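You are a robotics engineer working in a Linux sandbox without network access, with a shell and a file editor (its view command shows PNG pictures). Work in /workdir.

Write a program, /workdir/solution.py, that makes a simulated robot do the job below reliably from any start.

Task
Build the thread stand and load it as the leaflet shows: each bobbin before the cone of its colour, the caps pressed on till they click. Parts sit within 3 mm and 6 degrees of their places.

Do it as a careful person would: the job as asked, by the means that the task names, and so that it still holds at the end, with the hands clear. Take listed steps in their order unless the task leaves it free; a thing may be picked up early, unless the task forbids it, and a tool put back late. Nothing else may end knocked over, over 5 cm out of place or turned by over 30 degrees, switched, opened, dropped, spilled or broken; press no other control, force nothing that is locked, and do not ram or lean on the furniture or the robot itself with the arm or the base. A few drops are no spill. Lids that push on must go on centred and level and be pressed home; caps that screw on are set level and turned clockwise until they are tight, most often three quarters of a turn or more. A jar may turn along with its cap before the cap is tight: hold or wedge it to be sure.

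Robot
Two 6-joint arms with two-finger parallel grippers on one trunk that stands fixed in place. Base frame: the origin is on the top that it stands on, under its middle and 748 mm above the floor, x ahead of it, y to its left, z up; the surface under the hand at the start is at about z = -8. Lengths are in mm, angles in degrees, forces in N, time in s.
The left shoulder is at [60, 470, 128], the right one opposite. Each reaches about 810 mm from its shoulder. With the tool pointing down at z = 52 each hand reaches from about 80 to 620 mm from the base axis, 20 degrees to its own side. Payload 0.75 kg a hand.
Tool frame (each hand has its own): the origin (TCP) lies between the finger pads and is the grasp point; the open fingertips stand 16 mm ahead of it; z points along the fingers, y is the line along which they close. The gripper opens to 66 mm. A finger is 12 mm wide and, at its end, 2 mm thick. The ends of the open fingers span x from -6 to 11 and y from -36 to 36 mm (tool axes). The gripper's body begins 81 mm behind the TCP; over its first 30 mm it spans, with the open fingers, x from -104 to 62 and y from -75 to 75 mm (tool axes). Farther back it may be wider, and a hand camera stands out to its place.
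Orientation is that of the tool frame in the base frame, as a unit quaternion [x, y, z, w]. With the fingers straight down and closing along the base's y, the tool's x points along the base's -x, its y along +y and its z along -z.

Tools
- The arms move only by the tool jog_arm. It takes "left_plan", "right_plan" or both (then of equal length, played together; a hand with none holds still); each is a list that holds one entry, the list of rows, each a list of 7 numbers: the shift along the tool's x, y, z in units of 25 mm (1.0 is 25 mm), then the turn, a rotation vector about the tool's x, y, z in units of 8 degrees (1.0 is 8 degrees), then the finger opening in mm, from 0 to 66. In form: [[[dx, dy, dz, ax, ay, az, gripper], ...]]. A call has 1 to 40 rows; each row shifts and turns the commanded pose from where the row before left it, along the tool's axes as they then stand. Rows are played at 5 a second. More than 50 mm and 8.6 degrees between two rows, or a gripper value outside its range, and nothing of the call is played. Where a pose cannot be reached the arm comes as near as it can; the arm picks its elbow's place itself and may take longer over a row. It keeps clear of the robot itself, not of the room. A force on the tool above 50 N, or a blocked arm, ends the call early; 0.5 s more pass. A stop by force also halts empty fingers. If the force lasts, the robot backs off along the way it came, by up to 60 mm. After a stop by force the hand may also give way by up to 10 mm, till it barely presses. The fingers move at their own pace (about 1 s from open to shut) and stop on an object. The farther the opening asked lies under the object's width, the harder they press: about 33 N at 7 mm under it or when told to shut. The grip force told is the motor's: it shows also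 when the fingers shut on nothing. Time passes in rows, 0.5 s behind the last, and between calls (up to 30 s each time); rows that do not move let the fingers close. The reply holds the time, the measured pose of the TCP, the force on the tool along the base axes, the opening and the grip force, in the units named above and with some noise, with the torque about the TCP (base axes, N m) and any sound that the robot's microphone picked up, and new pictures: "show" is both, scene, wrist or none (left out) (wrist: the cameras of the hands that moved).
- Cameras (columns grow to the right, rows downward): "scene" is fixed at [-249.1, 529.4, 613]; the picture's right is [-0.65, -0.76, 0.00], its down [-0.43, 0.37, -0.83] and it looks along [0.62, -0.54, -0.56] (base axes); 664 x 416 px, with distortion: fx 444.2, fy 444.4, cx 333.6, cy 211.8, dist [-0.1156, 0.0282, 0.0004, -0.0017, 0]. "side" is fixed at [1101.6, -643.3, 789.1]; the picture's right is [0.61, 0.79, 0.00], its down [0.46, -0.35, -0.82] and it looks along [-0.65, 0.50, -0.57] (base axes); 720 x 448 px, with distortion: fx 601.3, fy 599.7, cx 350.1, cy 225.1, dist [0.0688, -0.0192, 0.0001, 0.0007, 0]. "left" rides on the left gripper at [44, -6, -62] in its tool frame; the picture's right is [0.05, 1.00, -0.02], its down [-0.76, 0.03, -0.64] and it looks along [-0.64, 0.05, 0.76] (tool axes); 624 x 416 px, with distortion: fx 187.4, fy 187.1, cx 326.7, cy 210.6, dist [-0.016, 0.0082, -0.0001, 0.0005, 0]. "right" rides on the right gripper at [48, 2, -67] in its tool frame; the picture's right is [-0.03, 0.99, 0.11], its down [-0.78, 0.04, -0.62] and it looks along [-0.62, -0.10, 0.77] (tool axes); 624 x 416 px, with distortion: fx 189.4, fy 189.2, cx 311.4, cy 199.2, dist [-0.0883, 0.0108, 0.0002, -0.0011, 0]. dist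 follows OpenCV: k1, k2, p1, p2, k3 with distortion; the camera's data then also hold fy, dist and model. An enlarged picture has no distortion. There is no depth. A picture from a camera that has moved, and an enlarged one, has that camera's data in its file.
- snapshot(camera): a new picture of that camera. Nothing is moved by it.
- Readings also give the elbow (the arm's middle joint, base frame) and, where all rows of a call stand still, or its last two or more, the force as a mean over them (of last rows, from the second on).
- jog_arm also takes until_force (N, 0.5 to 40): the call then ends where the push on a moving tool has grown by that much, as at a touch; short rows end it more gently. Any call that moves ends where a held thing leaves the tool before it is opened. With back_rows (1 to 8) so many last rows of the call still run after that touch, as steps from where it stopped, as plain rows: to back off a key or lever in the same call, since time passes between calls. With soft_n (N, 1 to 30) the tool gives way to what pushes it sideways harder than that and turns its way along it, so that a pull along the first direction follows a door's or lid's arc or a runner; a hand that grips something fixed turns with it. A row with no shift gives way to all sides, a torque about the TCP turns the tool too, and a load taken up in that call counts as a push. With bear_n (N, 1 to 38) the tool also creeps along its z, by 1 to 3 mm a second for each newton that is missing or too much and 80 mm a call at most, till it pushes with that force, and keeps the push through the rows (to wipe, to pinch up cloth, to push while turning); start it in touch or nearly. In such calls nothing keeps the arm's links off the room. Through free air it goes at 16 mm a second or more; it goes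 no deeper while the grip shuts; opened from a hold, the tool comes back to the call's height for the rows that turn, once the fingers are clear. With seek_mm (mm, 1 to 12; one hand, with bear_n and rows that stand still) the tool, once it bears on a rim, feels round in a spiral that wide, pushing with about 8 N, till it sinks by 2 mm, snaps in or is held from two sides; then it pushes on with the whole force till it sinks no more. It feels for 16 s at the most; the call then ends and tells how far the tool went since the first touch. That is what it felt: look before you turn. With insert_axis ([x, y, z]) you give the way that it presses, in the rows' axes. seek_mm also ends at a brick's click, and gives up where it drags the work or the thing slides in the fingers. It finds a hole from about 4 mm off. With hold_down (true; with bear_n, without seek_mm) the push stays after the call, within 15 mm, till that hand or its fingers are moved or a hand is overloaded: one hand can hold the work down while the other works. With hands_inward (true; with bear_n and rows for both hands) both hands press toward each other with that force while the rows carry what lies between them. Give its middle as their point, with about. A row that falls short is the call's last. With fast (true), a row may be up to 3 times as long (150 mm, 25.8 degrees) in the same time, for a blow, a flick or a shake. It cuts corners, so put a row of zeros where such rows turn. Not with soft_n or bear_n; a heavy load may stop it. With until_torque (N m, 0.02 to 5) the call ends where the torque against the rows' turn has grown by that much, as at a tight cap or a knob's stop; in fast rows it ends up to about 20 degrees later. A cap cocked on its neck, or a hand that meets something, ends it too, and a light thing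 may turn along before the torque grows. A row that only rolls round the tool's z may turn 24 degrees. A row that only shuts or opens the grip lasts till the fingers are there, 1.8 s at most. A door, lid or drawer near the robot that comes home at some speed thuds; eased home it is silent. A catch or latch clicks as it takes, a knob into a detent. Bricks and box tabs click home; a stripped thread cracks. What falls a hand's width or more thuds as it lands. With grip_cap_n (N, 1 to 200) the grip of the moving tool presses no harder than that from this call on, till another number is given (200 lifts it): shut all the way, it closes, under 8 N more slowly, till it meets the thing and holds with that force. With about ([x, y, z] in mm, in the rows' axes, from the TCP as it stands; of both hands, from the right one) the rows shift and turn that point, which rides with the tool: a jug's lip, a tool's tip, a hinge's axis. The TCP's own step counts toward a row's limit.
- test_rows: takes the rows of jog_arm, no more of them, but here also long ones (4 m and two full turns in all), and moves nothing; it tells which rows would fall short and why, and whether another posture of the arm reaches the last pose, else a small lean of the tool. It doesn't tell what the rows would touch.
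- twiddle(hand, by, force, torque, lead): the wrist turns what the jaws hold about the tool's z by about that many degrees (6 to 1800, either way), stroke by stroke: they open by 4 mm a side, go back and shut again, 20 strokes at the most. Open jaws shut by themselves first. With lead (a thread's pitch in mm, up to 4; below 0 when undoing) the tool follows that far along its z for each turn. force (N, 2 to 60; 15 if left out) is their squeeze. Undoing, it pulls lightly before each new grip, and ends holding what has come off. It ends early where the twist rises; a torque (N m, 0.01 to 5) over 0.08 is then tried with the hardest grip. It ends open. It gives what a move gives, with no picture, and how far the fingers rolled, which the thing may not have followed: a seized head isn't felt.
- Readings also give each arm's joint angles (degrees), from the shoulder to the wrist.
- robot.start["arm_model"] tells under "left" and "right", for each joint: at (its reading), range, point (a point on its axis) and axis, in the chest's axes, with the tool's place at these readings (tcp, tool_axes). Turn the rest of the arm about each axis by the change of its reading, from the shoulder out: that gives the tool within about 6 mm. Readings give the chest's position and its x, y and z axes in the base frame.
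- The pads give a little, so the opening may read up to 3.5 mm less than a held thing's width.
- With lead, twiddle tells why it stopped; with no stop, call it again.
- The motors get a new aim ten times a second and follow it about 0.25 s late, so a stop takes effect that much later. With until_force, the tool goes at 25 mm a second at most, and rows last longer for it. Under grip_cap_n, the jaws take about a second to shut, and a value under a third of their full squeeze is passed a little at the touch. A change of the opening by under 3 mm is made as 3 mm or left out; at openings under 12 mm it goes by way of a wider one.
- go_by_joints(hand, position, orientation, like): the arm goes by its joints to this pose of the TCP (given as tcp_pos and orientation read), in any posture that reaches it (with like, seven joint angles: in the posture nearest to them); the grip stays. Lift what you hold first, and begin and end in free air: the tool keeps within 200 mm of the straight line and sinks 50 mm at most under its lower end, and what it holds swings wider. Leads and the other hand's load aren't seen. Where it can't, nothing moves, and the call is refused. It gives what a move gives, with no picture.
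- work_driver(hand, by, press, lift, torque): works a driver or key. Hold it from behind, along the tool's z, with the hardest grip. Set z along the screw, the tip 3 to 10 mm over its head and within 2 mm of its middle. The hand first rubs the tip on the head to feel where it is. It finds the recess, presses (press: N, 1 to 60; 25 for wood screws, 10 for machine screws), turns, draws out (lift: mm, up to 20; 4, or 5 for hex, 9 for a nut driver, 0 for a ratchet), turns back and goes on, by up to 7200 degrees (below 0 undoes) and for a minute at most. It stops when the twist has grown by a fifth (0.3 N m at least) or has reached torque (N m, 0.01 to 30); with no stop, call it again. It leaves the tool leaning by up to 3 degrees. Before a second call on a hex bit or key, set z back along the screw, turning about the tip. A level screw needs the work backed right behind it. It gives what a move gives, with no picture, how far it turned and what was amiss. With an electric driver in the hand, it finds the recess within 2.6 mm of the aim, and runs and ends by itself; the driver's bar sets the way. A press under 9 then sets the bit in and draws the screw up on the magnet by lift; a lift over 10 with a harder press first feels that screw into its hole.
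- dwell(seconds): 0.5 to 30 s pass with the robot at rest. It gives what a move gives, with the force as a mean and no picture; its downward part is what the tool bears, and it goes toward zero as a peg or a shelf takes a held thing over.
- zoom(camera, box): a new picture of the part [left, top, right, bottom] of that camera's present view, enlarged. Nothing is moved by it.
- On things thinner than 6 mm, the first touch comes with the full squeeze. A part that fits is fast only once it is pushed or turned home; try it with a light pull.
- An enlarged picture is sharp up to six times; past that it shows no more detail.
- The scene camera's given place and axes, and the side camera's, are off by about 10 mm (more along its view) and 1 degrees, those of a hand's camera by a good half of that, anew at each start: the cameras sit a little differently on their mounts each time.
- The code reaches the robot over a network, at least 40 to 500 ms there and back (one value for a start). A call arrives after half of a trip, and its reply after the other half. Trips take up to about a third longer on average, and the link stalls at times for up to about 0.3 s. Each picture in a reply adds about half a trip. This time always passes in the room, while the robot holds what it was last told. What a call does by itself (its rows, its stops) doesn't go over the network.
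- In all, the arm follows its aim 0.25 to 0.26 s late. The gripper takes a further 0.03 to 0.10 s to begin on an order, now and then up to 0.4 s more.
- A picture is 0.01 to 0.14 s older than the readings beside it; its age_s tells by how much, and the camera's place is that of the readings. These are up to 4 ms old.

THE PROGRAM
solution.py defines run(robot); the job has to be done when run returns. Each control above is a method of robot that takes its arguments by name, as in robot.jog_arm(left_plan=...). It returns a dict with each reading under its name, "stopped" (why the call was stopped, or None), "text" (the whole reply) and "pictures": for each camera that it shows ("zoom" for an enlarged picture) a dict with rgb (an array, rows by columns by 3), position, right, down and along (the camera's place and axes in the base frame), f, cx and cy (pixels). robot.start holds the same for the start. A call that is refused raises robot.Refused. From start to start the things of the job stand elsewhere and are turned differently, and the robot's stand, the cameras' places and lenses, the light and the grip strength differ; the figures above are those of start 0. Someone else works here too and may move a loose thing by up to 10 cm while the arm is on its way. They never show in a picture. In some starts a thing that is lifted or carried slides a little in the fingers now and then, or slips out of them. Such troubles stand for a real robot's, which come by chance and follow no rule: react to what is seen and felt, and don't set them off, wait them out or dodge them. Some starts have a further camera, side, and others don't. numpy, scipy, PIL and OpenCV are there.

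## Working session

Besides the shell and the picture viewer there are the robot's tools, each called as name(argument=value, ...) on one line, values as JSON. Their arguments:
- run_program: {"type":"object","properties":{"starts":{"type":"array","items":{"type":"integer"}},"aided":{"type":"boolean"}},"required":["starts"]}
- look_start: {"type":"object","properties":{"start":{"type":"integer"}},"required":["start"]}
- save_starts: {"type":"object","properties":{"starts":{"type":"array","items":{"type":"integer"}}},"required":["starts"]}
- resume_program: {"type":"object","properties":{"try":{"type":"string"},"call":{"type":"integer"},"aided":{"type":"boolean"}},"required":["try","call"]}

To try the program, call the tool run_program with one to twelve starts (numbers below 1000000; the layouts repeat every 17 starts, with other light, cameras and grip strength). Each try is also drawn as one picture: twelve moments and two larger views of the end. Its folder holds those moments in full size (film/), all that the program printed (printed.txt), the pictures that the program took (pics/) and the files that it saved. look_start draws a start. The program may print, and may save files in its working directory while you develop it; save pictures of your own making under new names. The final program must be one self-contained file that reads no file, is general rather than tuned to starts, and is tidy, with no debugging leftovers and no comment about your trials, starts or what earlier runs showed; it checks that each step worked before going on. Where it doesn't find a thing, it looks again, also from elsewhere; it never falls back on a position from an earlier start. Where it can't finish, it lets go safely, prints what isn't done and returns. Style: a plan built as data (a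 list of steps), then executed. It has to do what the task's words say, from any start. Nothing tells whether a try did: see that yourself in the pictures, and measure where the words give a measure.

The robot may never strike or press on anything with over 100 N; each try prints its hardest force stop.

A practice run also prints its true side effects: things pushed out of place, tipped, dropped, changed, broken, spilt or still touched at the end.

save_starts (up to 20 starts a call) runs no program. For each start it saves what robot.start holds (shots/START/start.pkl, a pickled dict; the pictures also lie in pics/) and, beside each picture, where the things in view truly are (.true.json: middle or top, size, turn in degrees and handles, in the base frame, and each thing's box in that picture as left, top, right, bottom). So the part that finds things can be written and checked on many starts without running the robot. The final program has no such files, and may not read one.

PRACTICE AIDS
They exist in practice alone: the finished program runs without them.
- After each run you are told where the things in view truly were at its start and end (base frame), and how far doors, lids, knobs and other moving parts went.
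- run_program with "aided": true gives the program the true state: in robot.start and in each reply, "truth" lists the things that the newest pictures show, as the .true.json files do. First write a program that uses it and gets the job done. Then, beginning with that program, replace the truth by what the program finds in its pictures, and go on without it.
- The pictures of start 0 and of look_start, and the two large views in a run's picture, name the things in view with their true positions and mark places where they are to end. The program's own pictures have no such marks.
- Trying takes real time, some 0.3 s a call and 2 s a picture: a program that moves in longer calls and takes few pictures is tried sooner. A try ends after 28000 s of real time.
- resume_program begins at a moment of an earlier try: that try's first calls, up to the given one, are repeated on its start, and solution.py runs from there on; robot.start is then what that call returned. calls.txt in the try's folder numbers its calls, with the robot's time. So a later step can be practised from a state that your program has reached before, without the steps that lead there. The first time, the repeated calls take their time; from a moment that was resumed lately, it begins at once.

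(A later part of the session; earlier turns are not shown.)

```bash
cd /workdir && head -c 29000 src/60_job.py
```

```text
# --------------------------------------------------------------------------------------- job

# A step seats one part: its foot's place on the stand, how far it slides home, the hardest push (N)
# to give it, and the body that it goes on or into, with that body's place.
Step = namedtuple("Step", "kind colour seat depth push target target_place")
TRIES = 9       # for each step


def build_plan(colours):
    """The leaflet's steps, for the stations' colours from left to right."""
    stations, light, firm, origin = list(zip(colours, PITCH)), 10, 30, (0, 0, 0)
    mast = (SOCKET_X, 0, SOCKET - 20)
    return [
        *(Step("bobbin", colour, (PEG_X, y, 0), 14, light, "peg", (PEG_X, y, 0)) for colour, y in stations),
        *(Step("pin", "grey", (HOLE_X, y, -14), 14, firm, "stand", origin) for y in PITCH[::-1]),
        *(Step("cone", colour, (HOLE_X, y, 4), 80, light, "pin", (HOLE_X, y, -14)) for colour, y in stations),
        *(Step("cap", "grey", (HOLE_X, y, 71), 13, 0, "pin", (HOLE_X, y, -14)) for y in PITCH[::-1]),
        Step("mast", "steel", mast, 20, firm, "socket", origin),
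        Step("bar", "teal", (SOCKET_X, 0, SOCKET + 68), 16, firm, "spigot", mast),
    ]


def describe(step):
    station = f" at station {list(PITCH).index(step.seat[1]) + 1}" if step.seat[1] else ""
    return f"the {step.colour} {step.kind}{station}"


def aligned(shape, pose, like):
    """The part's pose, turned about its axis as near to another as its shape allows."""
    if pose[:3, 2] @ like[:3, 2] < 0 and shape.reversible:
        pose = pose @ shift(z=shape.height) @ turn("x", 180)
    spin = bearing((inv(pose) @ like)[:3, 1]) - 90
    return pose @ turn("z", spin if isinstance(shape, Lathe) else 180 * round(spin / 180))


class Handling:
    """One hand's dealing with one part, from taking it to letting it go."""

    def __init__(self, workshop, part, transfer):
        self.workshop, self.scene, self.calibration = workshop, workshop.scene, workshop.calibration
        self.part, self.arm, self.transfer = part, transfer.arm, transfer
        self.load = Body(part.shape, inv(transfer.grasp))       # the part in the tool's frame
        self.width = HOLDS[part.kind].width * self.scene.scale
        self.unloaded = 0.0     # the upward force that is read with nothing under the hand

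    @property
    def held(self):
        return Body(self.part.shape, self.arm.tool() @ self.load.pose)

    def close_in(self, tools, point):
        """Goes through these poses in turn, steering a point of the tool."""
        self.arm.glide(*tools[:2])
        for start, goal in zip(tools[1:], tools[2:]):
            note("      off", (carry(self.arm.tool(), point) - carry(start, point)))
            self.arm.steer(start, goal, point)

    def pick(self):
        """Takes the part after a last look at it, and lifts it."""
        arm, part, (_, _, grasp, planned, opening) = self.arm, self.part, self.transfer
        back = stand_off(part.shape, grasp)
        arm.order = opening
        part.tried.append(planned)
        self.workshop.travel(arm, planned @ back)
        sighting = self.scene.examine(part.kind, part.pose, arm.look(around(part.body.corners, 18)), 14, part)
        note("pick", part, arm.name, self.transfer.cost, sighting.support, offset(inv(part.pose) @ sighting.pose)[:3], "tilt", 180 - angle(grasp[:3, 2], UP), grasp[2, 0] < 0)
        twins = [other.body for other in self.scene.parts if other.kind == part.kind and other.seat is not None]
        if sighting.support < part.need or part.colour not in sighting.colours or self.scene.taken(sighting, twins):
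            part.need = max(part.need - 0.07, 0.3)
            raise Trouble("it is not where it was seen")
        if sighting.support > 0.53:
            part.pose = sighting.pose
        tool = aligned(part.shape, part.pose, planned @ inv(grasp)) @ grasp
        self.close_in([tool @ shift(z=-gap) for gap in (-back[2, 3] - 4, 15, 6, 0)], PADS)
        note("  at", offset(inv(tool) @ arm.tool())[:3])
        arm.grip(0)
        if abs(arm.opening + 1.5 - self.width) > 4.5:
            note("  width", arm.opening, self.width)
            arm.grip(opening)
            arm.glide(tool @ back)
            raise Trouble("the fingers missed it")
        part.pose = None
        arm.glide(shift(z=30) @ arm.tool())

    def measure(self, picture):
        """Finds the part in the fingers, where it may have slid or swung. Tells if it showed."""
        (shape, pose), tool = self.held, self.arm.tool()
        pads, blockers = tool @ shift(*PADS), self.scene.blockers()
        picture.fingers = Body(fingers(self.arm.opening + 2), picture.fingers.pose)     # the pads give
        slides, found = lattice(spread(16, 1), [0], spread(16, 1)), []
        for swing in spread(30, 140 / shape.radius):
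            swung = pads @ turn("y", swing) @ inv(pads) @ pose
            moves = slides @ tool[:3, :3].T
            scores = scan([picture], Body(shape, swung), moves, 1.1, blockers)
            scores -= 0.003 * (norm(slides, axis=1) + abs(swing))
            found.append((scores.max(), shift(*moves[scores.argmax()]) @ swung))
        starts = [pose] + [start for _, start in sorted(found, key=first, reverse=True)[:5]]
        doubt = leeway(2, 0.5, 2, 0.3 + 20 / shape.radius, 3, 0.3 + 20 / shape.radius)
        matches = [fit(picture, Body(shape, start), pads, doubt, 2.5, blockers) for start in starts]

        def merit(match):
            slip = offset(inv(pads) @ match.pose @ inv(pose) @ pads)
            return match.support + 0.02 * (match is matches[0]) - 0.005 * norm(slip[:3]) - 0.002 * norm(slip[3:])

        best = max(matches, key=merit)
        note("  load", best.support, best.count, offset(inv(pose) @ best.pose))
        if best.support < 0.52:
            return False
        self.load = Body(shape, inv(tool) @ best.pose)
        return True

    def placing(self, pose, depth):
        """The tool's pose for putting the part there as it is now held; the fingertips may land first."""
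        for short in (1, 4, 9, 16):
            _, tool = self.workshop.planner.placing(self.arm, self.part, shift(z=short) @ pose, depth,
                                                    inv(self.load.pose), 4 if short == 1 else np.inf)
            if tool is not None:
                return shift(z=-short) @ tool
        raise Trouble("the hand cannot put it there")

    def beside(self, step, side):
        """The tool's pose for holding the part near its seat, on this side if it can, with both in view."""
        arm, obstacles = self.arm, self.scene.obstacles()
        seat, depth = self.scene.on_stand(step.seat), step.depth * self.scene.scale
        over, mouth = shift(z=depth + 20) @ self.placing(seat, depth), around(carry(seat, depth * UP), 9)

        def awkwardness(step_aside):
            tool, view = over @ shift(*step_aside), arm.full_view
            way = [shift(z=z) @ tool for z in (0, 25, 50)] + [over]
            danger = hand_risk(way, arm.opening, obstacles, 4) + load_risk(way, self.load, obstacles, 8)
            view.pose = tool @ arm.lens_pose()
            hidden = view.blocked(mouth, [(fingers(arm.opening + 4), tool),
                                          (self.load.shape, tool @ self.load.pose)])
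            return (strain(arm, [tool]) + 5 * danger + 1.5 * hidden.mean() + norm(step_aside) / 60
                    - 0.2 * side * np.sign(step_aside[1]) + 0.8 * (step_aside[1] == 0))

        gaps = self.width / 2 + np.array([16, 24])
        return over @ shift(*min(lattice((0, -12), [0, *gaps, *-gaps], [0]), key=awkwardness))

    def line_up(self, step, side):
        """Holds the part beside its seat and measures both. Gives the seat's pose, or None."""
        arm, scene, calibration = self.arm, self.scene, self.calibration
        self.workshop.travel(arm, self.beside(step, side), self.load)
        calibration.loosen_stand(1.5)
        picture, (stand, *others) = arm.look(), scene.blockers()
        stand_seen = any(arm.observe(picture, stand.shape, calibration.stand, reach, 0.7, [self.held, *others])
                         is not None for reach in (4, 12))
        seat = scene.on_stand(step.seat)
        mouth = carry(seat, step.depth * scene.scale * UP)
        near = self.held.corners if step.kind != "bar" else around(self.held.middle, 35)
        picture = arm.look(np.vstack([around(near, 10), around([mouth, mouth - 20 * UP], 18)]))
        load_seen = self.measure(picture)
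        support, move = self.find_target(picture, step, mouth)
        note("  target", support, 0, move, "stand", stand_seen, offset(inv(stand.pose) @ calibration.stand())[[0, 1, 5]])
        if support < (0.5 if stand_seen else 0.6):
            self.workshop.find_stand(arm, self.load)
            return None
        return shift(*move) @ seat if load_seen and angle(self.held.pose[:3, 2], UP) < 8 else None

    def find_target(self, picture, step, mouth):
        """How well the body shows that the part goes on or into, and how far off its mouth is."""
        target = Body(self.scene.shapes[step.target], self.scene.on_stand(step.target_place))
        blockers = [body for body in (self.held, *self.scene.blockers()[1:])
                    if norm(body.middle - target.middle) > 0.5]
        moves, found = lattice(spread(5, 0.5), spread(5, 0.5), [0]), []
        scores = scan([picture], target, moves, 0.6, blockers) - 0.01 * norm(moves, axis=1)
        for move in (0 * UP, moves[scores.argmax()]):
            match = fit(picture, Body(target.shape, shift(*move) @ target.pose), shift(*mouth + move),
                        leeway(1, 1, 1, 0.3, 0.3, 0.3), 3 - min(norm(move), 1.5), blockers)
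            found.append((match.support - 0.08 * move.any(), move + match.step[:3]))
        return max(found, key=first)

    def height(self, point, place):
        """How far a point of the tool is above a place."""
        return carry(self.arm.tool(), point)[2] - place[2]

    def poise(self, point, place):
        """Brings a point of the tool from a little above a place to just over it."""
        arm, forces = self.arm, [self.arm.force[2]]
        for count in range(30):
            gap, miss = self.height(point, place), norm(arm.arc_miss(point, place)[0])
            forces += [arm.force[2]] * bool(gap > 2.5)
            if gap < 1 or gap < 4 and miss < 0.4 + 0.03 * count:
                break
            arm.creep(point, place, np.clip(gap - 3 - min(miss, 2), 0, 4))
        note("    poise", count, gap, arm.arc_miss(point, place)[0], arm.force, max(forces))
        self.unloaded = max(forces)

    @property
    def thrust(self):
        """How hard the hand presses down (N)."""
        return self.arm.force[2] - self.unloaded

    def lower(self, point, place, trim=True):
        """Lowers a point of the tool gently to a place, or till something stops it."""
        for _ in range(20):
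            gap = self.height(point, place)
            if gap < 0 or self.thrust > 3.5:
                break
            self.arm.creep(point, place + (gap - 3) * UP if trim else None, min(gap + 1, 3))

    def press(self, point, place, force, done):
        """Presses a point of the tool on a place, harder up to a force (N) till done; then eases off."""
        arm, rest, resting_thrust = self.arm, self.arm.inverse(self.arm.aim), self.thrust
        for _ in range(12):
            if done() or self.thrust > force - 2:
                break
            arm.creep(point, place, push=min(force - self.thrust, 5))
            note("      push", self.thrust, carry(arm.tool(), point) - place)
        note("   press", force, self.thrust, carry(arm.tool(), point) - place)
        arm.drive([rest], 10)
        arm.creep(point, push=min(1 - resting_thrust, 0))

    def enter(self, seat, depth):
        """Lowers the part into the mouth of its seat and on down. Tells whether it went in."""
        arm, foot, mouth = self.arm, self.load.pose[:3, 3], carry(seat, depth * UP)
        goal = aligned(self.part.shape, seat, self.held.pose) @ inv(self.load.pose)
        sag = np.clip(20 - self.height(foot, mouth), 0, 8)
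        arm.glide(*(shift(z=depth + sag + gap) @ goal for gap in (21, 12)))
        self.poise(foot, mouth)
        for radius in (0, 2, 3.5):
            if radius:
                arm.wiggle(foot, mouth, radius)
            self.lower(foot, mouth - 5.5 * UP, trim=False)
            note("  wiggle" if radius else "  peck", self.held.pose[:3, 3] - mouth, self.thrust, angle(self.held.pose[:3, 2], UP))
            if self.height(foot, mouth) < -5:
                break
        if self.height(foot, mouth) > -2.8:
            arm.glide(shift(z=20) @ arm.tool())
            return False
        if depth > 40:
            self.lower(foot, mouth - 10 * UP)
            arm.glide(shift(z=12) @ goal, pace=6)
        self.lower(foot, seat[:3, 3] - UP)
        return True

    def miss(self, seat):
        """Looks how far the held part is off its seat, sideways and upward."""
        self.measure(self.arm.look(around(self.held.corners, 15)))
        x, y, z = self.held.pose[:3, 3] - seat[:3, 3]
        note("  miss", np.array([x, y, z]), angle(self.held.pose[:3, 2], UP))
        return np.hypot(x, y), z

    def seat(self, step):
        """Puts the held part on its seat, pushes it home and lets go."""
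        arm, depth = self.arm, step.depth * self.scene.scale
        for attempt, (x, y) in enumerate([(0, 0)] * 3 + list(ring(0.9, 0, 5)[[0, 2, 4, 1, 3], :2])):
            seat = self.line_up(step, (-1, 1)[attempt % 2])
            arm.clicked = False
            if seat is None or not self.enter(shift(x, y) @ seat, depth):
                continue
            aside, high = self.miss(seat)
            if arm.clicked or aside < 6 and high < depth - 4:
                break
            arm.glide(shift(z=depth + 15) @ arm.tool())
        else:
            raise Trouble("it does not go onto its seat")
        foot, home = self.load.pose[:3, 3], seat[:3, 3]
        self.press(foot, home, step.push, lambda: self.thrust > step.push / 4 and self.height(foot, home) < 2.2)
        note("  home", self.held.pose[:3, 3] - seat[:3, 3], arm.clicked)
        self.part.seat = self.scene.scaled(*step.seat)
        self.let_go()

    def click_home(self):
        """Presses on the seated cap with shut fingers, if it has not clicked yet. Tells if it has."""
        arm, tip, bodies = self.arm, PADS + 8 * UP, self.scene.obstacles()
        top = carry(self.calibration.stand() @ self.part.seat, self.part.shape.height * UP)

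        def awkwardness(tool):
            return (strain(arm, [shift(z=30) @ tool]) + price(hand_risk([shift(z=9) @ tool], 0, bodies))
                    + (angle(tool[:3, 2], -UP) / 30) ** 2)

        tool = min((pointing(top, bearing(top - arm.shoulder) + swing, tilt) @ shift(*-tip)
                    for tilt in range(0, 50, 5) for swing in spread(45, 15)), key=awkwardness)
        for force in (36, 42, 42):
            if arm.clicked:
                break
            self.workshop.travel(arm, shift(z=25) @ tool)
            arm.grip(0)
            with contextlib.suppress(Trouble):      # a stop by force only ends this push
                arm.glide(shift(z=12) @ tool)
                self.poise(tip, top + 2 * UP)
                self.lower(tip, top - 4 * UP)
                self.press(tip, carry(arm.tool(), tip), force, lambda: arm.clicked)
            arm.glide(shift(z=30) @ tool)
            note("  click_home", force, arm.clicked)
        return arm.clicked

    def put_down(self, rest):
        """Sets the held part down in this pose."""
        tool = self.placing(rest, 0)
        self.workshop.travel(self.arm, shift(z=35) @ tool, self.load)
        self.measure(self.arm.look(around(self.held.corners, 15)))
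        tool = aligned(self.part.shape, rest, self.held.pose) @ inv(self.load.pose)
        self.arm.glide(*(shift(z=gap) @ tool for gap in (28, 14)))
        self.unloaded = self.arm.force[2] + 1
        self.lower(PADS, carry(tool, PADS) - 3 * UP)
        self.arm.creep(PADS, push=min(1 - self.thrust, 0))
        self.part.pose = rest
        self.let_go()

    def release(self):
        """Frees the hand: sets the part down on the tray if it is still held."""
        for _, rest in sorted(self.workshop.planner.rests(self.part, self.held.middle), key=first):
            with contextlib.suppress(Trouble):
                if self.arm.holding:
                    self.put_down(rest)
        if self.arm.order == 0:
            self.arm.grip(self.width + 11)
            self.arm.glide(self.arm.tool() @ shift(z=-30))

    def clings(self):
        """Looks whether the part has gone along with one of the opened fingers."""
        picture, tool = self.arm.look(around(self.held.corners, 15)), self.arm.tool()
        moves = lattice(spread(5, 1), spread(6, 0.5), spread(4, 1))
        scores = scan([picture], self.held, moves @ tool[:3, :3].T, 0.8)
        note("  free", moves[scores.argmax()], scores.max())
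        return abs(moves[scores.argmax(), 1]) > 2.2

    def let_go(self):
        """Opens the fingers, rolls them free of a part that clings to one, and draws back."""
        arm, width = self.arm, self.arm.opening
        arm.grip(width + 9)
        for roll in (16, 24) if self.part.kind in ("bobbin", "cone", "cap") else ():
            if not self.clings():
                break
            arm.grip(width + 5)
            arm.drive([arm.inverse(arm.aim) + [0, 0, 0, 0, 0, way * roll] for way in (1, -1, 0)], 10)
            arm.grip(width + 9)
        arm.grip(width + 13)
        arm.glide(arm.tool() @ stand_off(self.part.shape, inv(self.load.pose)))


class Job(Workshop):
    """Carries out the steps, each until it is seen to have worked."""

    def __init__(self, robot):
        super().__init__(robot)
        self.seated = {}        # the part of each step that is done
        self.handling = None

    def way_for(self, planner, step, parts):
        """A part to take, its transfer and the pose to put it down in (None for the seat); or None."""
        seat, best, limit = self.scene.on_stand(step.seat), None, 12.0
        for part in sorted(parts, key=lambda part: -part.pose[2, 2]):
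            transfer = planner.transfer(part, part.pose, seat, step.depth, limit)
            if transfer:
                best, limit = (part, transfer, None), transfer.cost
        for part in parts if limit > 2 else ():
            relay = planner.relay(part, seat, step.depth, limit - 0.5 if best else 20)
            if relay:
                return part, relay[1], relay[0]
        return best

    def choose(self, step):
        """The next thing to do for a step; if its part is hemmed in, a neighbour is moved first."""
        loose = [part for part in self.scene.parts if part.seat is None and part.pose is not None]
        parts = [part for part in loose if (part.kind, part.colour) == (step.kind, step.colour)]
        if not parts:
            self.search()
            raise Trouble("it is not found")
        gaps = {other: min(part.body.clearance(other.body.corners).min() for part in parts)
                for other in loose if other not in parts}
        for planner in (self.planner, Planner(self.scene, self.arms, bearable=4.0)):
            way = self.way_for(planner, step, parts)
            if way:
                return way
            for other in sorted(gaps, key=gaps.get):
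                away = gaps[other] < 35 and planner.clear_away(other)
                if away:
                    return other, away[1], away[0]
        raise Trouble("no hand can bring it")

    def sits(self, part, step, arm=None):
        """Whether the part shows on the step's seat, to this hand as it stands or else from elsewhere."""
        for bias in [None] * bool(arm) + [-25, 25]:
            if bias == -25:
                self.find_stand()
            seat = self.scene.on_stand(step.seat)
            area = around(Body(part.shape, seat).corners, 18)
            if bias:
                arm = self.aim_at(area, step.seat[2] + part.shape.height + 130, bias, 35)
            sighting = self.scene.judge(part.kind, seat, [arm.look(area)], 5, part)
            miss = offset(inv(seat) @ aligned(part.shape, sighting.pose, seat))
            note("  sits", part, bias, sighting.support, miss)
            if sighting.support > 0.52 and norm(miss[:2]) < 5.5 and max(abs(miss[2]), norm(miss[3:])) < 4.5:
                return True
        return False

    def recover(self, handling, step):
        """After a mishap: frees the hand and finds the part again, which may have fallen on its seat."""
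        part, seat = handling.part, self.scene.on_stand(step.seat)
        near = handling.held.middle if part.pose is None else part.body.middle
        part.pose = part.seat = None
        handling.release()
        if part.pose is not None:
            near, part.pose = part.body.middle, None
        elif norm(near[:2] - seat[:2, 3]) < 15 and self.sits(part, step):
            part.pose = self.scene.on_stand(step.seat)
        self.search(near)

    def carry_out(self, step):
        """Makes one try at a step, or brings its part to where the next try can take it."""
        part, transfer, rest = self.choose(step)
        handling = self.handling = Handling(self, part, transfer)
        try:
            handling.pick()
            if rest is not None:
                note("  relay", (inv(self.calibration.tray()) @ rest)[:3, 2:].T.ravel())
                handling.put_down(rest)
                return
            handling.seat(step)
            if not self.sits(part, step, transfer.arm):
                raise Trouble("it does not sit on its seat")
            if step.kind == "cap" and not handling.click_home():
                print(f"No click was heard from {describe(step)}, though it was pressed three times.")
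        except Trouble as trouble:
            note("TROUBLE", part, trouble)
            self.recover(handling, step)
            raise
        self.seated[step] = part

    def inspect(self):
        """Looks whether the seated parts that show still sit; those that do not count as lost."""
        self.find_stand()
        scene = self.scene
        area = around(np.vstack([scene.blockers()[0].corners,
                                 *(part.body.corners for part in self.seated.values())]), 25)
        picture = self.aim_at(area, 250, 0, 40).look(area)
        covered = {(step.target, step.target_place) for step in self.seated}
        for step, part in list(self.seated.items()):
            if (step.kind, step.seat) not in covered:
                sighting = scene.judge(part.kind, part.pose, [picture], 4, part)
                note("inspect", part, sighting.support, offset(inv(part.pose) @ sighting.pose))
                if sighting.support < 0.55 and not self.sits(part, step):
                    part.pose = part.seat = None
                    del self.seated[step]

    def work_through(self, plan):
        """Does the steps in their order; one that keeps failing waits for the others of its kind.

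        All that is built is looked over after each kind of part and after each mishap.
        """
        tries = dict.fromkeys(plan, 0)
        while left := [step for step in plan if step not in self.seated]:
            step = min((step for step in left if step.kind == left[0].kind), key=lambda step: tries[step] // 3)
            if tries[step] == TRIES:
                raise Trouble(f"{describe(step)} keeps failing")
            tries[step] += 1
            try:
                self.carry_out(step)
                check = all(other in self.seated for other in left if other.kind == step.kind)
            except Trouble as trouble:
                print(f"Trying again, {describe(step)}: {trouble}")
                check = bool(self.seated)
            if check:
                with contextlib.suppress(Trouble):
                    self.inspect()

    def withdraw(self):
        """Leaves the hands empty and clear of the work."""
        for arm in sorted(self.arms, key=lambda arm: arm is not self.busy):
            with contextlib.suppress(Trouble):
                if arm.holding:
                    self.handling.release()
                self.travel(arm, self.parking(arm))


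def run(robot):
    job, plan = Job(robot), None
    try:
        views = job.calibrate()
        plan = build_plan(job.read_leaflet())
        job.take_stock(views)
        job.work_through(plan)
    except Trouble as trouble:
        print("Giving up:", trouble)
    finally:
        job.withdraw()
    undone = [describe(step) for step in plan if step not in job.seated] if plan else ["all of the job"]
    print("Not done: " + "; ".join(undone) if undone else "The stand is built and loaded.")
```

```bash
cd /workdir && cat src/55_lookout.py src/30_arm.py
```

```text
# ----------------------------------------------------------------------------- looking about

# The left hand's views of the stand for calibration: place, heading, tilt and finger opening.
CALIBRATION_VIEWS = [
    ((0, 150, 210), -75, 0, 66), ((-130, 60, 190), -20, 5, 50), ((20, 190, 145), -110, 15, 66),
    ((-50, 60, 120), -60, 22, 40), ((-110, 230, 145), -60, 35, 66), ((10, 150, 170), -135, -10, 66),
    ((-90, 130, 220), -45, 0, 66), ((-120, 10, 160), -5, 10, 50), ((0, 100, 150), -90, 10, 66),
]
# The places, in the tray's frame, that a survey looks at: first a quick round, then a thorough one.
QUICK_ROUND = [(x, y) for y in (320, -320) for x in (-110, -20, 70, 190)]
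THOROUGH_ROUND = [(x, y) for y in (420, 230, 60, -60, -230, -420) for x in (-130, 30, 190)
                  if x < 190 or abs(y) > 200]


def around(points, margin):
    """Points that enclose the given ones with a margin."""
    return (np.reshape(points, (-1, 1, 3)) + margin * np.vstack([np.eye(3), -np.eye(3)])).reshape(-1, 3)


class Workshop:
    """Both arms and what they know of the table: moving about, calibrating and finding things."""

    def __init__(self, robot):
        self.calibration = Calibration()
        self.arms = [Arm(robot, name, self.calibration) for name in ("left", "right")]
        self.scene = self.planner = None
        self.busy = None        # the arm that is not parked
        self.search_sides = [-15, 40, -45, 15, 70]

    @staticmethod
    def parking(arm):
        return pointing((270, arm.side * 420, 230), -arm.side * 12, 0)

    def travel(self, arm, goal, load=None):
        """Takes a hand to a pose in free air, once the other one is out of the way."""
        if self.busy is not arm:
            self.park()
        self.busy = arm
        arm.anchor()
        arm.follow(self.planner.route(arm, goal, load) if self.planner else [arm.posture(goal)])

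    def park(self):
        if self.busy:
            self.travel(self.busy, self.parking(self.busy))
            self.busy = None

    def calibrate(self):
        """Finds the stand and learns each arm's errors from it. Gives the (arm, picture) pairs."""
        calibration, stand, seen = self.calibration, kit(1.0)["stand"], []
        for arm in self.arms:
            count = 0
            for (x, y, z), heading, tilt, opening in CALIBRATION_VIEWS:
                tool = calibration.stand() @ pointing((x, arm.side * y, z), arm.side * heading, tilt)
                if count == 6 or arm.posture(tool) is None:
                    continue
                arm.order = opening
                self.travel(arm, tool)
                picture = arm.look()
                arm.observe_fingers(picture)
                starts = [inv(picture.pose) @ guess for guess in plate_guesses(picture, calibration.stand())]
                poses = (arm.observe(picture, stand, calibration.stand, 8, 0.75, start=start)
                         for start in [None] * (count > 2) + starts)
                pose = next((pose for pose in poses if pose is not None), None)
                if pose is None:
                    continue
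                seen.append((arm, picture, pose))
                count += 1
                if count % 3 == 0:      # the first views were weighed at a poor estimate
                    calibration.forget()
                    for other, picture, pose in seen:
                        other.observe_fingers(other.register(picture))
                        other.observe(picture, stand, calibration.stand, 2, 0.7, start=pose)
            note("calibrated", arm.name, count, calibration.state[:4], calibration.errors(arm.index)[:6])
            if count < 3:
                raise Trouble("the stand is not found")
            arm.gains = white_balance([arm.register(entry[1]) for entry in seen[-count:]], calibration.stand())
        calibration.centre_tray()
        calibration.fix_scale()
        self.scene = Scene(calibration, [arm.shoulder for arm in self.arms])
        self.planner = Planner(self.scene, self.arms)
        return [(arm, picture) for arm, picture, _ in seen]

    def aim_at(self, points, height, bias=0.0, slant=25.0, arm=None, load=None):
        """Points a hand's camera at the points from a height over the stand's top. Gives its arm.

        The camera looks away from its arm's shoulder, turned by the bias as far as it can.
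        """
        place, options = points.mean(0), []
        eye_z = self.calibration.stand()[2, 3] + height
        for hand_used, swing, tilt in itertools.product([arm] if arm else self.arms, spread(100, 20), (0, 15, 30)):
            heading = bearing(place - hand_used.shoulder) + swing
            steep = max(slant, tilt + 20)
            eye = place + (eye_z - place[2]) * carry(turn("z", heading), (-np.tan(np.radians(steep)), 0, 1))
            tool = pointing(eye, heading, tilt) @ shift(*-hand_used.lens_pose()[:3, 3])
            cost = ((swing - bias) / 60) ** 2 + abs(tilt + 25 - slant) / 30 + 0.3 * (hand_used is not self.busy)
            options.append((cost + strain(hand_used, [tool]), (hand_used, tool)))
        obstacles = self.scene.obstacles()
        _, best = cheapest(options, lambda option, _: (price(hand_risk(option[1:], 66, obstacles, 15)), option))
        if best is None:
            raise Trouble("no hand can look there")
        arm, tool = best
        if not load:
            arm.order = 66
        self.travel(arm, tool, load)
        return arm

    def survey(self, places, bias, views=()):
        """Looks at these places on and beside the tray. Gives the pictures."""
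        scene, calibration, views = self.scene, self.calibration, list(views)
        for x, y in places:
            area = carry(calibration.tray(), lattice((x - 90, x + 120), (y - 170, y + 170), (-25, 30)))
            with contextlib.suppress(Trouble):
                arm = self.aim_at(area, 245, bias * np.sign(y), 20)
                views.append((arm, arm.look(area)))
        for arm, picture in views:
            arm.observe(picture, scene.shapes["landmarks"], calibration.tray, 5, 0.6, [scene.fixture("stand")])
        return [arm.register(picture) for arm, picture in views]

    def look_closer(self, sighting):
        """Checks a doubtful sighting from close by, and from a second side unless it is plain then."""
        area = around(Body(self.scene.shapes[sighting.kind], sighting.pose).corners, 22)
        for bias, slant, reach in ((-30, 25, 14), (35, 35, 4)):
            with contextlib.suppress(Trouble):
                picture = self.aim_at(area, 190, bias, slant).look(area)
                sighting = self.scene.examine(sighting.kind, sighting.pose, picture, reach)
                note("   closer", sighting.kind, sighting.support)
                if not 0.52 < sighting.support < 0.8:
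                    break
        return sighting

    def identify(self, pictures, tiles, kinds, plain=0.76):
        """Finds lost parts of these kinds in the pictures, with a closer look unless their support is plain."""
        scene, found, refuted = self.scene, [], []

        def claimant(sighting):
            return next((part for part in scene.parts if part.pose is None and part.kind == sighting.kind
                         and part.colour in sighting.colours and not scene.taken(sighting, scene.blockers())), None)

        for tipped, least in ((False, 0.62), (True, 0.48)):
            lost = {part.kind for part in scene.parts if part.pose is None}
            found += scene.sightings(lost & kinds, pictures, tiles, tipped)
            found.sort(key=lambda sighting: -sighting.support)
            while found and found[0].support > least and len(refuted) < 8:
                sighting = found.pop(0)
                middle, axis = carry(sighting.pose, scene.shapes[sighting.kind].middle), sighting.pose[:3, 2]
                if not claimant(sighting) or any(kind == sighting.kind and norm(place - middle) < 5
                                                 and way @ axis > 0.98 for kind, place, way in refuted):
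                    continue
                note("  maybe", sighting.kind, sighting.support)
                if sighting.support < plain or tipped:
                    sighting = self.look_closer(sighting)
                if sighting.support > 0.6 and claimant(sighting):
                    note("found", claimant(sighting), sighting.support, (inv(self.calibration.tray()) @ sighting.pose)[:3, 3], sighting.pose[2, 2])
                    claimant(sighting).pose = sighting.pose
                else:
                    note("refuted", sighting.kind, sighting.support, sighting.colours, (inv(self.calibration.tray()) @ sighting.pose)[:3, 3], sighting.pose[2, 2])
                    refuted.append((sighting.kind, middle, axis))

    def take_stock(self, views):
        """Finds all the parts."""
        scene, pictures = self.scene, self.survey(QUICK_ROUND, 25, views)
        self.identify(pictures, scene.tiles((-150, -90), (-30, 30)), {"bar"})
        sides = np.vstack([scene.tiles((-200, 330), ys) for ys in ((130, 520), (-520, -130))])
        self.identify(pictures, sides, set(HOLDS) - {"bar"})
        self.search()

    def search(self, near=None):
        """Finds lost parts again: near a place, or else all over the table, each time from a new side."""
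        scene = self.scene
        if all(part.pose is not None for part in scene.parts):
            return
        if near is not None:
            x, y, _ = carry(inv(self.calibration.tray()), near)
            pictures = self.survey([(x - 50, y), (x + 50, y)], 0) + self.survey([(x - 50, y)], 50)
            tiles = scene.tiles((x - 150, x + 150), (y - 150, y + 150))
        elif self.search_sides:
            pictures = self.survey(THOROUGH_ROUND, self.search_sides.pop(0))
            tiles = scene.tiles((-260, 340), (-570, 570))
        else:
            return
        note("search", len(pictures), [str(part) for part in scene.parts if part.pose is None])
        scene.forget_moved(pictures)
        self.identify(pictures, tiles, set(HOLDS), plain=1.0)

    def find_stand(self, arm=None, load=None):
        """Finds the stand again, which may have been moved."""
        calibration, (stand, *others) = self.calibration, self.scene.blockers()
        for bias in (0, 40, -40):
            arm = self.aim_at(stand.corners, 280, bias, 28, arm, load)
            picture = arm.look(around(stand.corners, 80))
            blockers = others + [Body(load.shape, arm.tool() @ load.pose)] if load else others
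            match = seek(picture, stand, 120, 30, blockers)
            note("find stand", match.support, offset(inv(stand.pose) @ match.pose))
            if match.support > 0.55:
                calibration.loosen_stand(50)
                arm.observe(picture, stand.shape, calibration.stand, 4, 0.5, blockers,
                            start=inv(picture.pose) @ match.pose)
                return
        raise Trouble("the stand is not found")

    def read_leaflet(self):
        """The stations' colours, left to right, as the leaflet's view from above shows them."""
        scene, expected = self.scene, self.scene.leaflet.pose
        for aside, bias in ((0, -25), (0, -40), (120, -30), (-100, -10)):
            drawing = carry(scene.leaflet.pose @ shift(y=aside), scene.leaflet.shape.marks[:, :3])
            picture = self.aim_at(drawing, 200, bias, 45, self.arms[1]).look(around(drawing, 70))
            shapes = [leaflet(size) for size in np.arange(0.9, 1.08, 0.015)]
            matches = [seek(picture, Body(shape, expected), 140, 24) for shape in shapes]
            shape, match = max(zip(shapes, matches), key=lambda entry: entry[1].support * entry[1].count)
            note("leaflet", shape.scale, match.support, match.count, offset(inv(expected) @ match.pose))
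            if match.support < 0.7 or match.count < 80:
                continue
            scene.leaflet = Body(shape, match.pose)
            discs = [shape.scale * carry(DRAWING, ring(6.5, 0, 12, PEG_X, y)[:, :3]) for y in PITCH]
            colours = [paint([picture], carry(match.pose, disc))[-1] for disc in discs]
            note("leaflet", colours)
            if sorted(colours) == sorted(COLOURS):
                return colours
        raise Trouble("the leaflet cannot be read")
# ------------------------------------------------------------------------------- calibration

class Trouble(Exception):
    """A step did not work out; the job may try it again."""


class Calibration:
    """A Kalman filter over the places of stand and tray, their size, and both arms' errors."""

    WORK = [60, 80, 15, 10, 0.05,                   # the stand's x, y, z, yaw and size
            60, 80, 10]                             # the tray's x, y and yaw
    ARM = [1.2, 1.2, 1.2, 3, 2, 3,                  # joint offsets
           3, 3, 3, 0.5, 0.5, 0.01,                 # the arm's foot
           3.5, 3.5, 6, 0.4, 0.4, 0.4,              # the camera's mount
           0.5, 0.3]                                # sag of shoulder and wrist

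    def __init__(self):
        self.state = np.r_[330, 0, 20, 0, 1, 330, 0, 0, np.zeros(2 * len(self.ARM))]
        self.scale = 1.0        # that of the shapes in use
        self.forget()

    def forget(self):
        self.covariance = leeway(*self.WORK, *self.ARM, *self.ARM)

    def errors(self, index, state=None):
        return (self.state if state is None else state)[len(self.WORK):].reshape(2, -1)[index]

    def stand(self, state=None):
        x, y, z, yaw = (self.state if state is None else state)[:4]
        return shift(x, y, z) @ turn("z", yaw)

    def tray(self, state=None):
        x, y, z, yaw = (self.state if state is None else state)[[5, 6, 2, 7]]
        return shift(x, y, z) @ turn("z", yaw)

    def centre_tray(self):
        self.state[5:8] = self.state[[0, 1, 3]]

    def fix_scale(self):
        column = self.covariance[:, 4]
        self.covariance = self.covariance - np.outer(column, column) / column[4]
        self.scale = self.state[4]

    def loosen_stand(self, distance):
        """Allows for the stand having been pushed by about this much."""
        self.covariance[[0, 1, 3], [0, 1, 3]] += np.square([distance, distance, 0.4 * distance])

    def observe(self, picture, shape, seen_at, noise, reach, need, blockers=(), start=None):
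        """Fits a shape that seen_at(state) places in the camera's frame, and learns from it.

        Gives its pose in the camera's frame, or None if less than need of its outline is found.
        """
        expected = seen_at(self.state)
        slopes = np.transpose([offset(seen_at(self.state + tiny) @ inv(expected)) * 1e3
                               for tiny in 1e-3 * np.eye(len(self.state))])
        doubt = slopes @ self.covariance @ slopes.T + noise
        match = fit(picture, Body(shape, picture.pose @ expected), picture.pose, doubt, reach,
                    blockers, None if start is None else picture.pose @ start)
        if match.support < need or match.count < 20:
< truncated lines 279-299 >
...ot, name, calibration
        self.index, self.side = (0, 1) if name == "left" else (1, -1)
        start = robot.start
        model = start["arm_model"][name]
        chest = frame(np.transpose(start["chest axes"]), start["chest position"])
        self.shoulder, elbow, wrist = carry(chest, np.array(model["point"])[[1, 3, 5]])
        tool = frame(chest[:3, :3] @ np.transpose(model["tool_axes"]), start[name + "_tcp_pos"])
        tool = nudge(offset(tool))
        self.links = norm(np.diff([self.shoulder, elbow, wrist, tool[:3, 3]], axis=0), axis=1)
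        self.joints = self.inverse(tool)
        self.limits = np.delete(model["range"], 2, 0) + [6.0, -6.0]
        self.limits[1:3] += (self.joints[1:3] - np.take(model["at"], [1, 3]))[:, None]
        self.limits[2, 0], self.limits[4, 0] = 12, 8      # clear of a straight elbow and wrist
        self.full_view = Picture(start["pictures"][name])
        self.mount = nudge(offset(inv(tool) @ self.full_view.pose))
        self.aim = tool         # the commanded pose, from which rows count
        self.adrift = start     # the readings at which the aim was last guessed; None once it is sure
        self.order = self.opening = start[name + "_width"]
        self.force = np.zeros(3)
        self.gains = np.ones(3)     # of the camera's red, green and blue
        self.clicked = False
        # Friction makes each joint trail: its aim leads by an amount learnt for either direction.
        self.rising = np.ones(6, int)
        self.lead = np.array([[-0.2, -1.7, -0.9, -0.2, -0.5, -0.2], [0.2, -0.4, 0.0, 0.2, 0.1, 0.2]])

    def call(self, control, **arguments):
        """Calls one of the robot's controls, and listens for a click."""
        try:
            reply = getattr(self.robot, control)(**arguments)
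        except self.robot.Refused as refusal:
            raise Trouble(f"refused: {refusal}") from None
        self.clicked |= bool(re.search("heard:.*(snap|click)", reply["text"]))
        return reply

    # Kinematics as read.

    def chain(self, joints):
        """The poses of elbow, wrist and tool."""
        elbow = shift(*self.shoulder) @ turn("z", joints[0]) @ turn("y", joints[1]) \
            @ shift(z=self.links[0])
        wrist = elbow @ turn("y", joints[2]) @ shift(z=self.links[1]) @ turn("z", joints[3])
        return elbow, wrist, wrist @ turn("y", joints[4]) @ turn("z", joints[5]) @ shift(z=self.links[2])

    def inverse(self, tool):
        upper, fore, hand = self.links
        wrist = tool[:3, 3] - hand * tool[:3, 2] - self.shoulder
        elbow = np.arccos(np.clip((wrist @ wrist - upper ** 2 - fore ** 2) / (2 * upper * fore), -1, 1))
        shoulder = np.arctan2(np.hypot(*wrist[:2]), wrist[2]) \
            - np.arctan2(fore * np.sin(elbow), upper + fore * np.cos(elbow))
        waist = bearing(wrist)
        rest = (turn("z", waist) @ turn("y", np.degrees(shoulder + elbow))).T @ tool
        return np.r_[waist, np.degrees([shoulder, elbow, np.arctan2(rest[1, 2], rest[0, 2]),
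                                        np.arctan2(np.hypot(*rest[:2, 2]), rest[2, 2]),
                                        np.arctan2(rest[2, 1], -rest[2, 0])])]

    # Kinematics as calibrated.

    def foot(self, errors):
        return shift(*self.shoulder) @ nudge(errors[6:12]) @ shift(*-self.shoulder)

    @staticmethod
    def bend(joints, errors):
        upper, fore, hand = np.sin(np.radians(np.cumsum(joints[[1, 2, 4]])))
        return errors[:6] + [0, errors[18] * (upper + fore - 1.5), 0, 0, errors[19] * hand, 0]

    def tool(self, joints=None, state=None):
        joints = self.joints if joints is None else joints
        errors = self.calibration.errors(self.index, state)
        return self.foot(errors) @ self.chain(joints + self.bend(joints, errors))[2]

    def lens_pose(self, state=None):
        """The camera in the tool's frame."""
        return self.mount @ nudge(self.calibration.errors(self.index, state)[12:18])

    def camera(self, joints=None, state=None):
        return self.tool(joints, state) @ self.lens_pose(state)

    def posture(self, tool):
        """The joint angles that put the tool there, or None if it is out of reach."""
        errors = self.calibration.errors(self.index)
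        joints = self.inverse(inv(self.foot(errors)) @ tool)
        joints -= self.bend(joints - errors[:6], errors)
        within = (joints > self.limits[:, 0]) & (joints < self.limits[:, 1])
        return joints if within.all() else None

    # Motion.

    def anchor(self):
        """Sets the commanded pose to the aim, where that was only guessed."""
        if self.adrift:
            with contextlib.suppress(Trouble):
                self.call("go_by_joints", hand=self.name, position=self.aim[:3, 3].tolist(),
                          orientation=Rotation.from_matrix(self.aim[:3, :3]).as_quat().tolist(),
                          like=self.adrift[self.name + "_joint angles"])
                self.adrift = None

    def play(self, aims):
        """Sends the commanded pose through these poses."""
        for done in range(0, len(aims), 40):
            poses = [self.aim, *aims[done:done + 40]]
            rows = [[*(offset(inv(a) @ b) / [25, 25, 25, 8, 8, 8]).round(8).tolist(), float(self.order)]
                    for a, b in zip(poses, poses[1:])]
            reply = self.call("jog_arm", **{self.name + "_plan": [rows]})
            read = frame(Rotation.from_quat(reply[self.name + "_orientation"]).as_matrix(),
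                         reply[self.name + "_tcp_pos"])
            self.joints, self.aim = self.inverse(read), poses[-1]
            self.opening = reply[self.name + "_width"]
            self.force = np.array(reply[self.name + "_contact_force"])
            if reply["stopped"] or "short by" in reply["text"]:
                self.aim, self.adrift = read, reply
                raise Trouble((reply["stopped"] or "the arm fell short").split(";")[0])

    def drive(self, aims, pace):
        """Takes the joints' aim through these postures at this pace (mm a row), easing in and out."""
        aims = [self.inverse(self.aim), *aims]
        poses = [self.chain(joints)[2] for joints in aims]
        lengths = [max(norm(a[:3, 3] - b[:3, 3]) / pace, np.abs(p - q).sum() / 8, np.abs(p - q)[:2].max() / 3, 0.05)
                   for a, b, p, q in zip(poses, poses[1:], aims, aims[1:])]
        marks = np.r_[0, np.cumsum(lengths)]
        count = int(marks[-1] + min(marks[-1], 2) + 2)
        speeds = np.minimum(np.minimum(np.arange(count) + 0.7, np.arange(count)[::-1] + 0.5), 2.2)
        times = marks[-1] * np.cumsum(speeds) / speeds.sum()
        rows = np.transpose([np.interp(times, marks, column) for column in np.transpose(aims)])
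        self.play([self.chain(joints)[2] for joints in rows] + poses[-1:])

    def leads(self, joints):
        """The leads for falling and for rising angles; the shoulder's grow with the arm's reach."""
        reach = self.links[:2] @ np.sin(np.radians(np.cumsum(joints[1:3])))
        return self.lead * [1, max(reach, 160) / 400, 1, 1, 1, 1]

    def follow(self, postures, pace=30.0):
        """Moves through the postures, and learns how far the joints trail."""
        aims, last, run = [], self.joints, np.zeros(6)
        for joints in postures:
            moving = abs(joints - last) > 0.15
            rising = np.where(moving, joints > last, self.rising)
            run = run * (rising == self.rising) + moving * abs(joints - last)
            self.rising, last = rising, np.where(moving, joints, last)
            aims.append(joints + self.leads(joints)[rising, range(6)])
        self.drive(aims, pace)
        self.lead[self.rising, range(6)] += 0.35 * (run > 1) * np.clip(postures[-1] - self.joints, -1, 1)
        self.lead = np.sort(np.clip(self.lead, -3, 3), axis=0)

    def straight(self, *tools):
        """Postures along straight lines from one tool pose to the next."""
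        postures = []
        for start, goal in zip(tools, tools[1:]):
            step = offset(inv(start) @ goal)
            count = 1 + int(norm(step[:3]) / 4 + norm(step[3:]) / 3)
            postures += [self.posture(start @ nudge(t * step)) for t in np.arange(1, count + 1) / count]
        if postures[-1] is None:
            raise Trouble("the place is out of reach")
        return [joints for joints in postures if joints is not None]

    def glide(self, *goals, pace=10.0):
        self.follow(self.straight(self.tool(), *goals), pace)

    def levers(self, point):
        """How far a point of the tool moves (mm) for each degree of each joint."""
        here = carry(self.tool(), point)
        return np.transpose([100 * (carry(self.tool(self.joints + tiny), point) - here)
                             for tiny in 0.01 * np.eye(6)])

    def steer(self, start, goal, point, pace=3.0):
        """Goes on from start to goal, and makes up for what a point of the tool is off at start.

        A joint that rests or turns back sticks, so the forearm's roll and the joints that are
        moving anyway do the making up.
        """
        way = np.array(self.straight(start, start, goal))
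        along = carry(goal, point) - carry(start, point)
        miss = carry(start, point) - carry(self.tool(), point)
        behind = miss @ unit(along)
        miss = np.clip(miss + unit(along) * (np.clip(behind, -norm(along), 3) - behind), -4, 4)
        levers = self.levers(point)
        share = np.minimum(abs(way[-1] - way[0]) * norm(levers, axis=0) / norm(along), 0.6)
        weights = (share + [0.05, 0.05, 0.1, 0.6, 0.3, 0]) ** 2 / (norm(levers, axis=0) ** 2 + 1)
        trim = weights * (levers.T @ np.linalg.solve(levers * weights @ levers.T + 0.01 * np.eye(3), 0.75 * miss))
        aims = self.inverse(self.aim) + trim + way - way[0]
        aims[0] += 0.3 * (aims[1] - aims[0])
        self.drive(aims, pace)

    def arc_miss(self, point, place):
        """How far the arc on which the shoulder would lower a point of the tool is off a place.

        Also gives what a degree of each joint does about that.
        """
        levers = self.levers(point)
        across = np.c_[np.eye(2), -levers[:2, 1] / levers[2, 1]]
        return across @ (place - carry(self.tool(), point)), across @ levers

    def trim(self, point, move):
        """The turns of two joints near the wrist that shift the arc of a point of the tool sideways."""
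        effects, turns = self.arc_miss(point, point)[1], np.zeros(6)
        used = [3, 4 if norm(effects[:, 4]) > 1.3 else 2]
        shares = np.linalg.lstsq(unit(effects[:, used].T).T, move, rcond=0.2)[0]
        turns[used] = (shares + 0.3 * np.sign(shares)) * (abs(shares) > 0.2) / norm(effects[:, used], axis=0)
        return turns

    def creep(self, point, place=None, drop=0.0, push=0.0):
        """A small step for a point of the tool: lower by drop (mm), or push down harder (N).

        The shoulder alone lowers it, so that no other joint sticks and slips on the way, while
        the wrist trims its arc toward a place.
        """
        aim, levers = self.inverse(self.aim), self.levers(point)
        if drop > 0:
            aim[1] = max(aim[1], self.joints[1] + self.leads(self.joints)[1, 1] - 0.4) - drop / levers[2, 1]
        aim -= np.degrees(push * np.degrees(levers[2]) / 1000 / self.STIFFNESS)
        if place is not None:
            miss = self.arc_miss(point, place)[0]
            aim += self.trim(point, 0.6 * miss / max(1, norm(miss) / 2))
        self.play([self.chain(aim)[2]] * 2)

    def wiggle(self, point, place, radius):
        """Circles a place with a point of the tool, so that a part that bears on a rim can slide in."""
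        miss, sizes = np.clip(self.arc_miss(point, place)[0], -3, 3), radius * np.sin(np.linspace(0.4, np.pi, 14))
        aims = [self.inverse(self.aim) + self.trim(point, miss + size * np.array([np.cos(k), np.sin(k)]))
                for k, size in enumerate(sizes)]
        self.play([self.chain(aim)[2] for aim in aims])

    def grip(self, opening):
        self.order = opening
        self.play([self.aim] * 3)

    @property
    def holding(self):
        return self.order == 0 and self.opening > 3

    # Sight.

    def sees(self, point):
        """Whether a point, given in the tool's frame, lies in the camera's view."""
        self.full_view.pose = self.lens_pose()
        return self.full_view.shows(point[None])[0]

    def look(self, points=None):
        """Takes a picture, enlarged to what holds the given points."""
        view = self.full_view
        view.pose = self.camera()
        low, high = np.zeros(2), view.size
        if points is not None:
            pixels = np.clip(view.project(points), 0, view.size)
            span = np.clip((np.ptp(pixels, axis=0) / view.size).max(), 0.25, 1) * view.size
            low = np.clip((pixels.min(0) + pixels.max(0) - span) / 2, 0, view.size - span)
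            high = low + span
        reply = self.call("zoom", camera=self.name, box=[int(v) for v in (*low, *high)])
        picture = Picture(reply["pictures"]["zoom"])
        picture.joints = self.inverse(picture.pose @ inv(self.mount))
        picture.fingers = Body(fingers(self.opening), None)
        return self.register(picture)

    def register(self, picture):
        """Gives one of this hand's pictures its pose by the present calibration."""
        picture.pose, picture.gains = self.camera(picture.joints), self.gains
        picture.fingers = Body(picture.fingers.shape, inv(self.lens_pose()))
        return picture

    def observe_fingers(self, picture):
        """Learns the camera's mount from where the fingers show."""
        shape, picture.fingers = picture.fingers.shape, None
        guess = picture.pose @ inv(self.mount)
        moves = lattice(spread(13, 1), spread(13, 1), spread(22, 2))
        scores = scan([picture], Body(shape, guess), moves @ picture.pose[:3, :3].T, 1.5)
        seen = self.calibration.observe(
            picture, shape, lambda state: inv(self.lens_pose(state)),
            leeway(0.2, 0.2, 0.2, 0.15, 0.15, 0.15), 2, 0.75,
            start=shift(*moves[scores.argmax()]) @ inv(self.mount))
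        picture.fingers = Body(shape, None)
        picture.widened.clear()
        del picture.unhidden
        self.register(picture)
        return seen is not None

    def observe(self, picture, shape, place, reach, need, blockers=(), start=None):
        """Learns from where a shape at place(state) shows. Gives its pose in the camera's frame."""
        calibration = self.calibration

        def seen_at(state):
            pose = inv(self.camera(picture.joints, state)) @ place(state)
            pose[:3, 3] *= calibration.scale / state[4]
            return pose

        seen = calibration.observe(self.register(picture), shape, seen_at,
                                   leeway(0.5, 0.5, 0.5, 0.12, 0.12, 0.12), reach, need, blockers, start)
        self.register(picture)
        return seen
```

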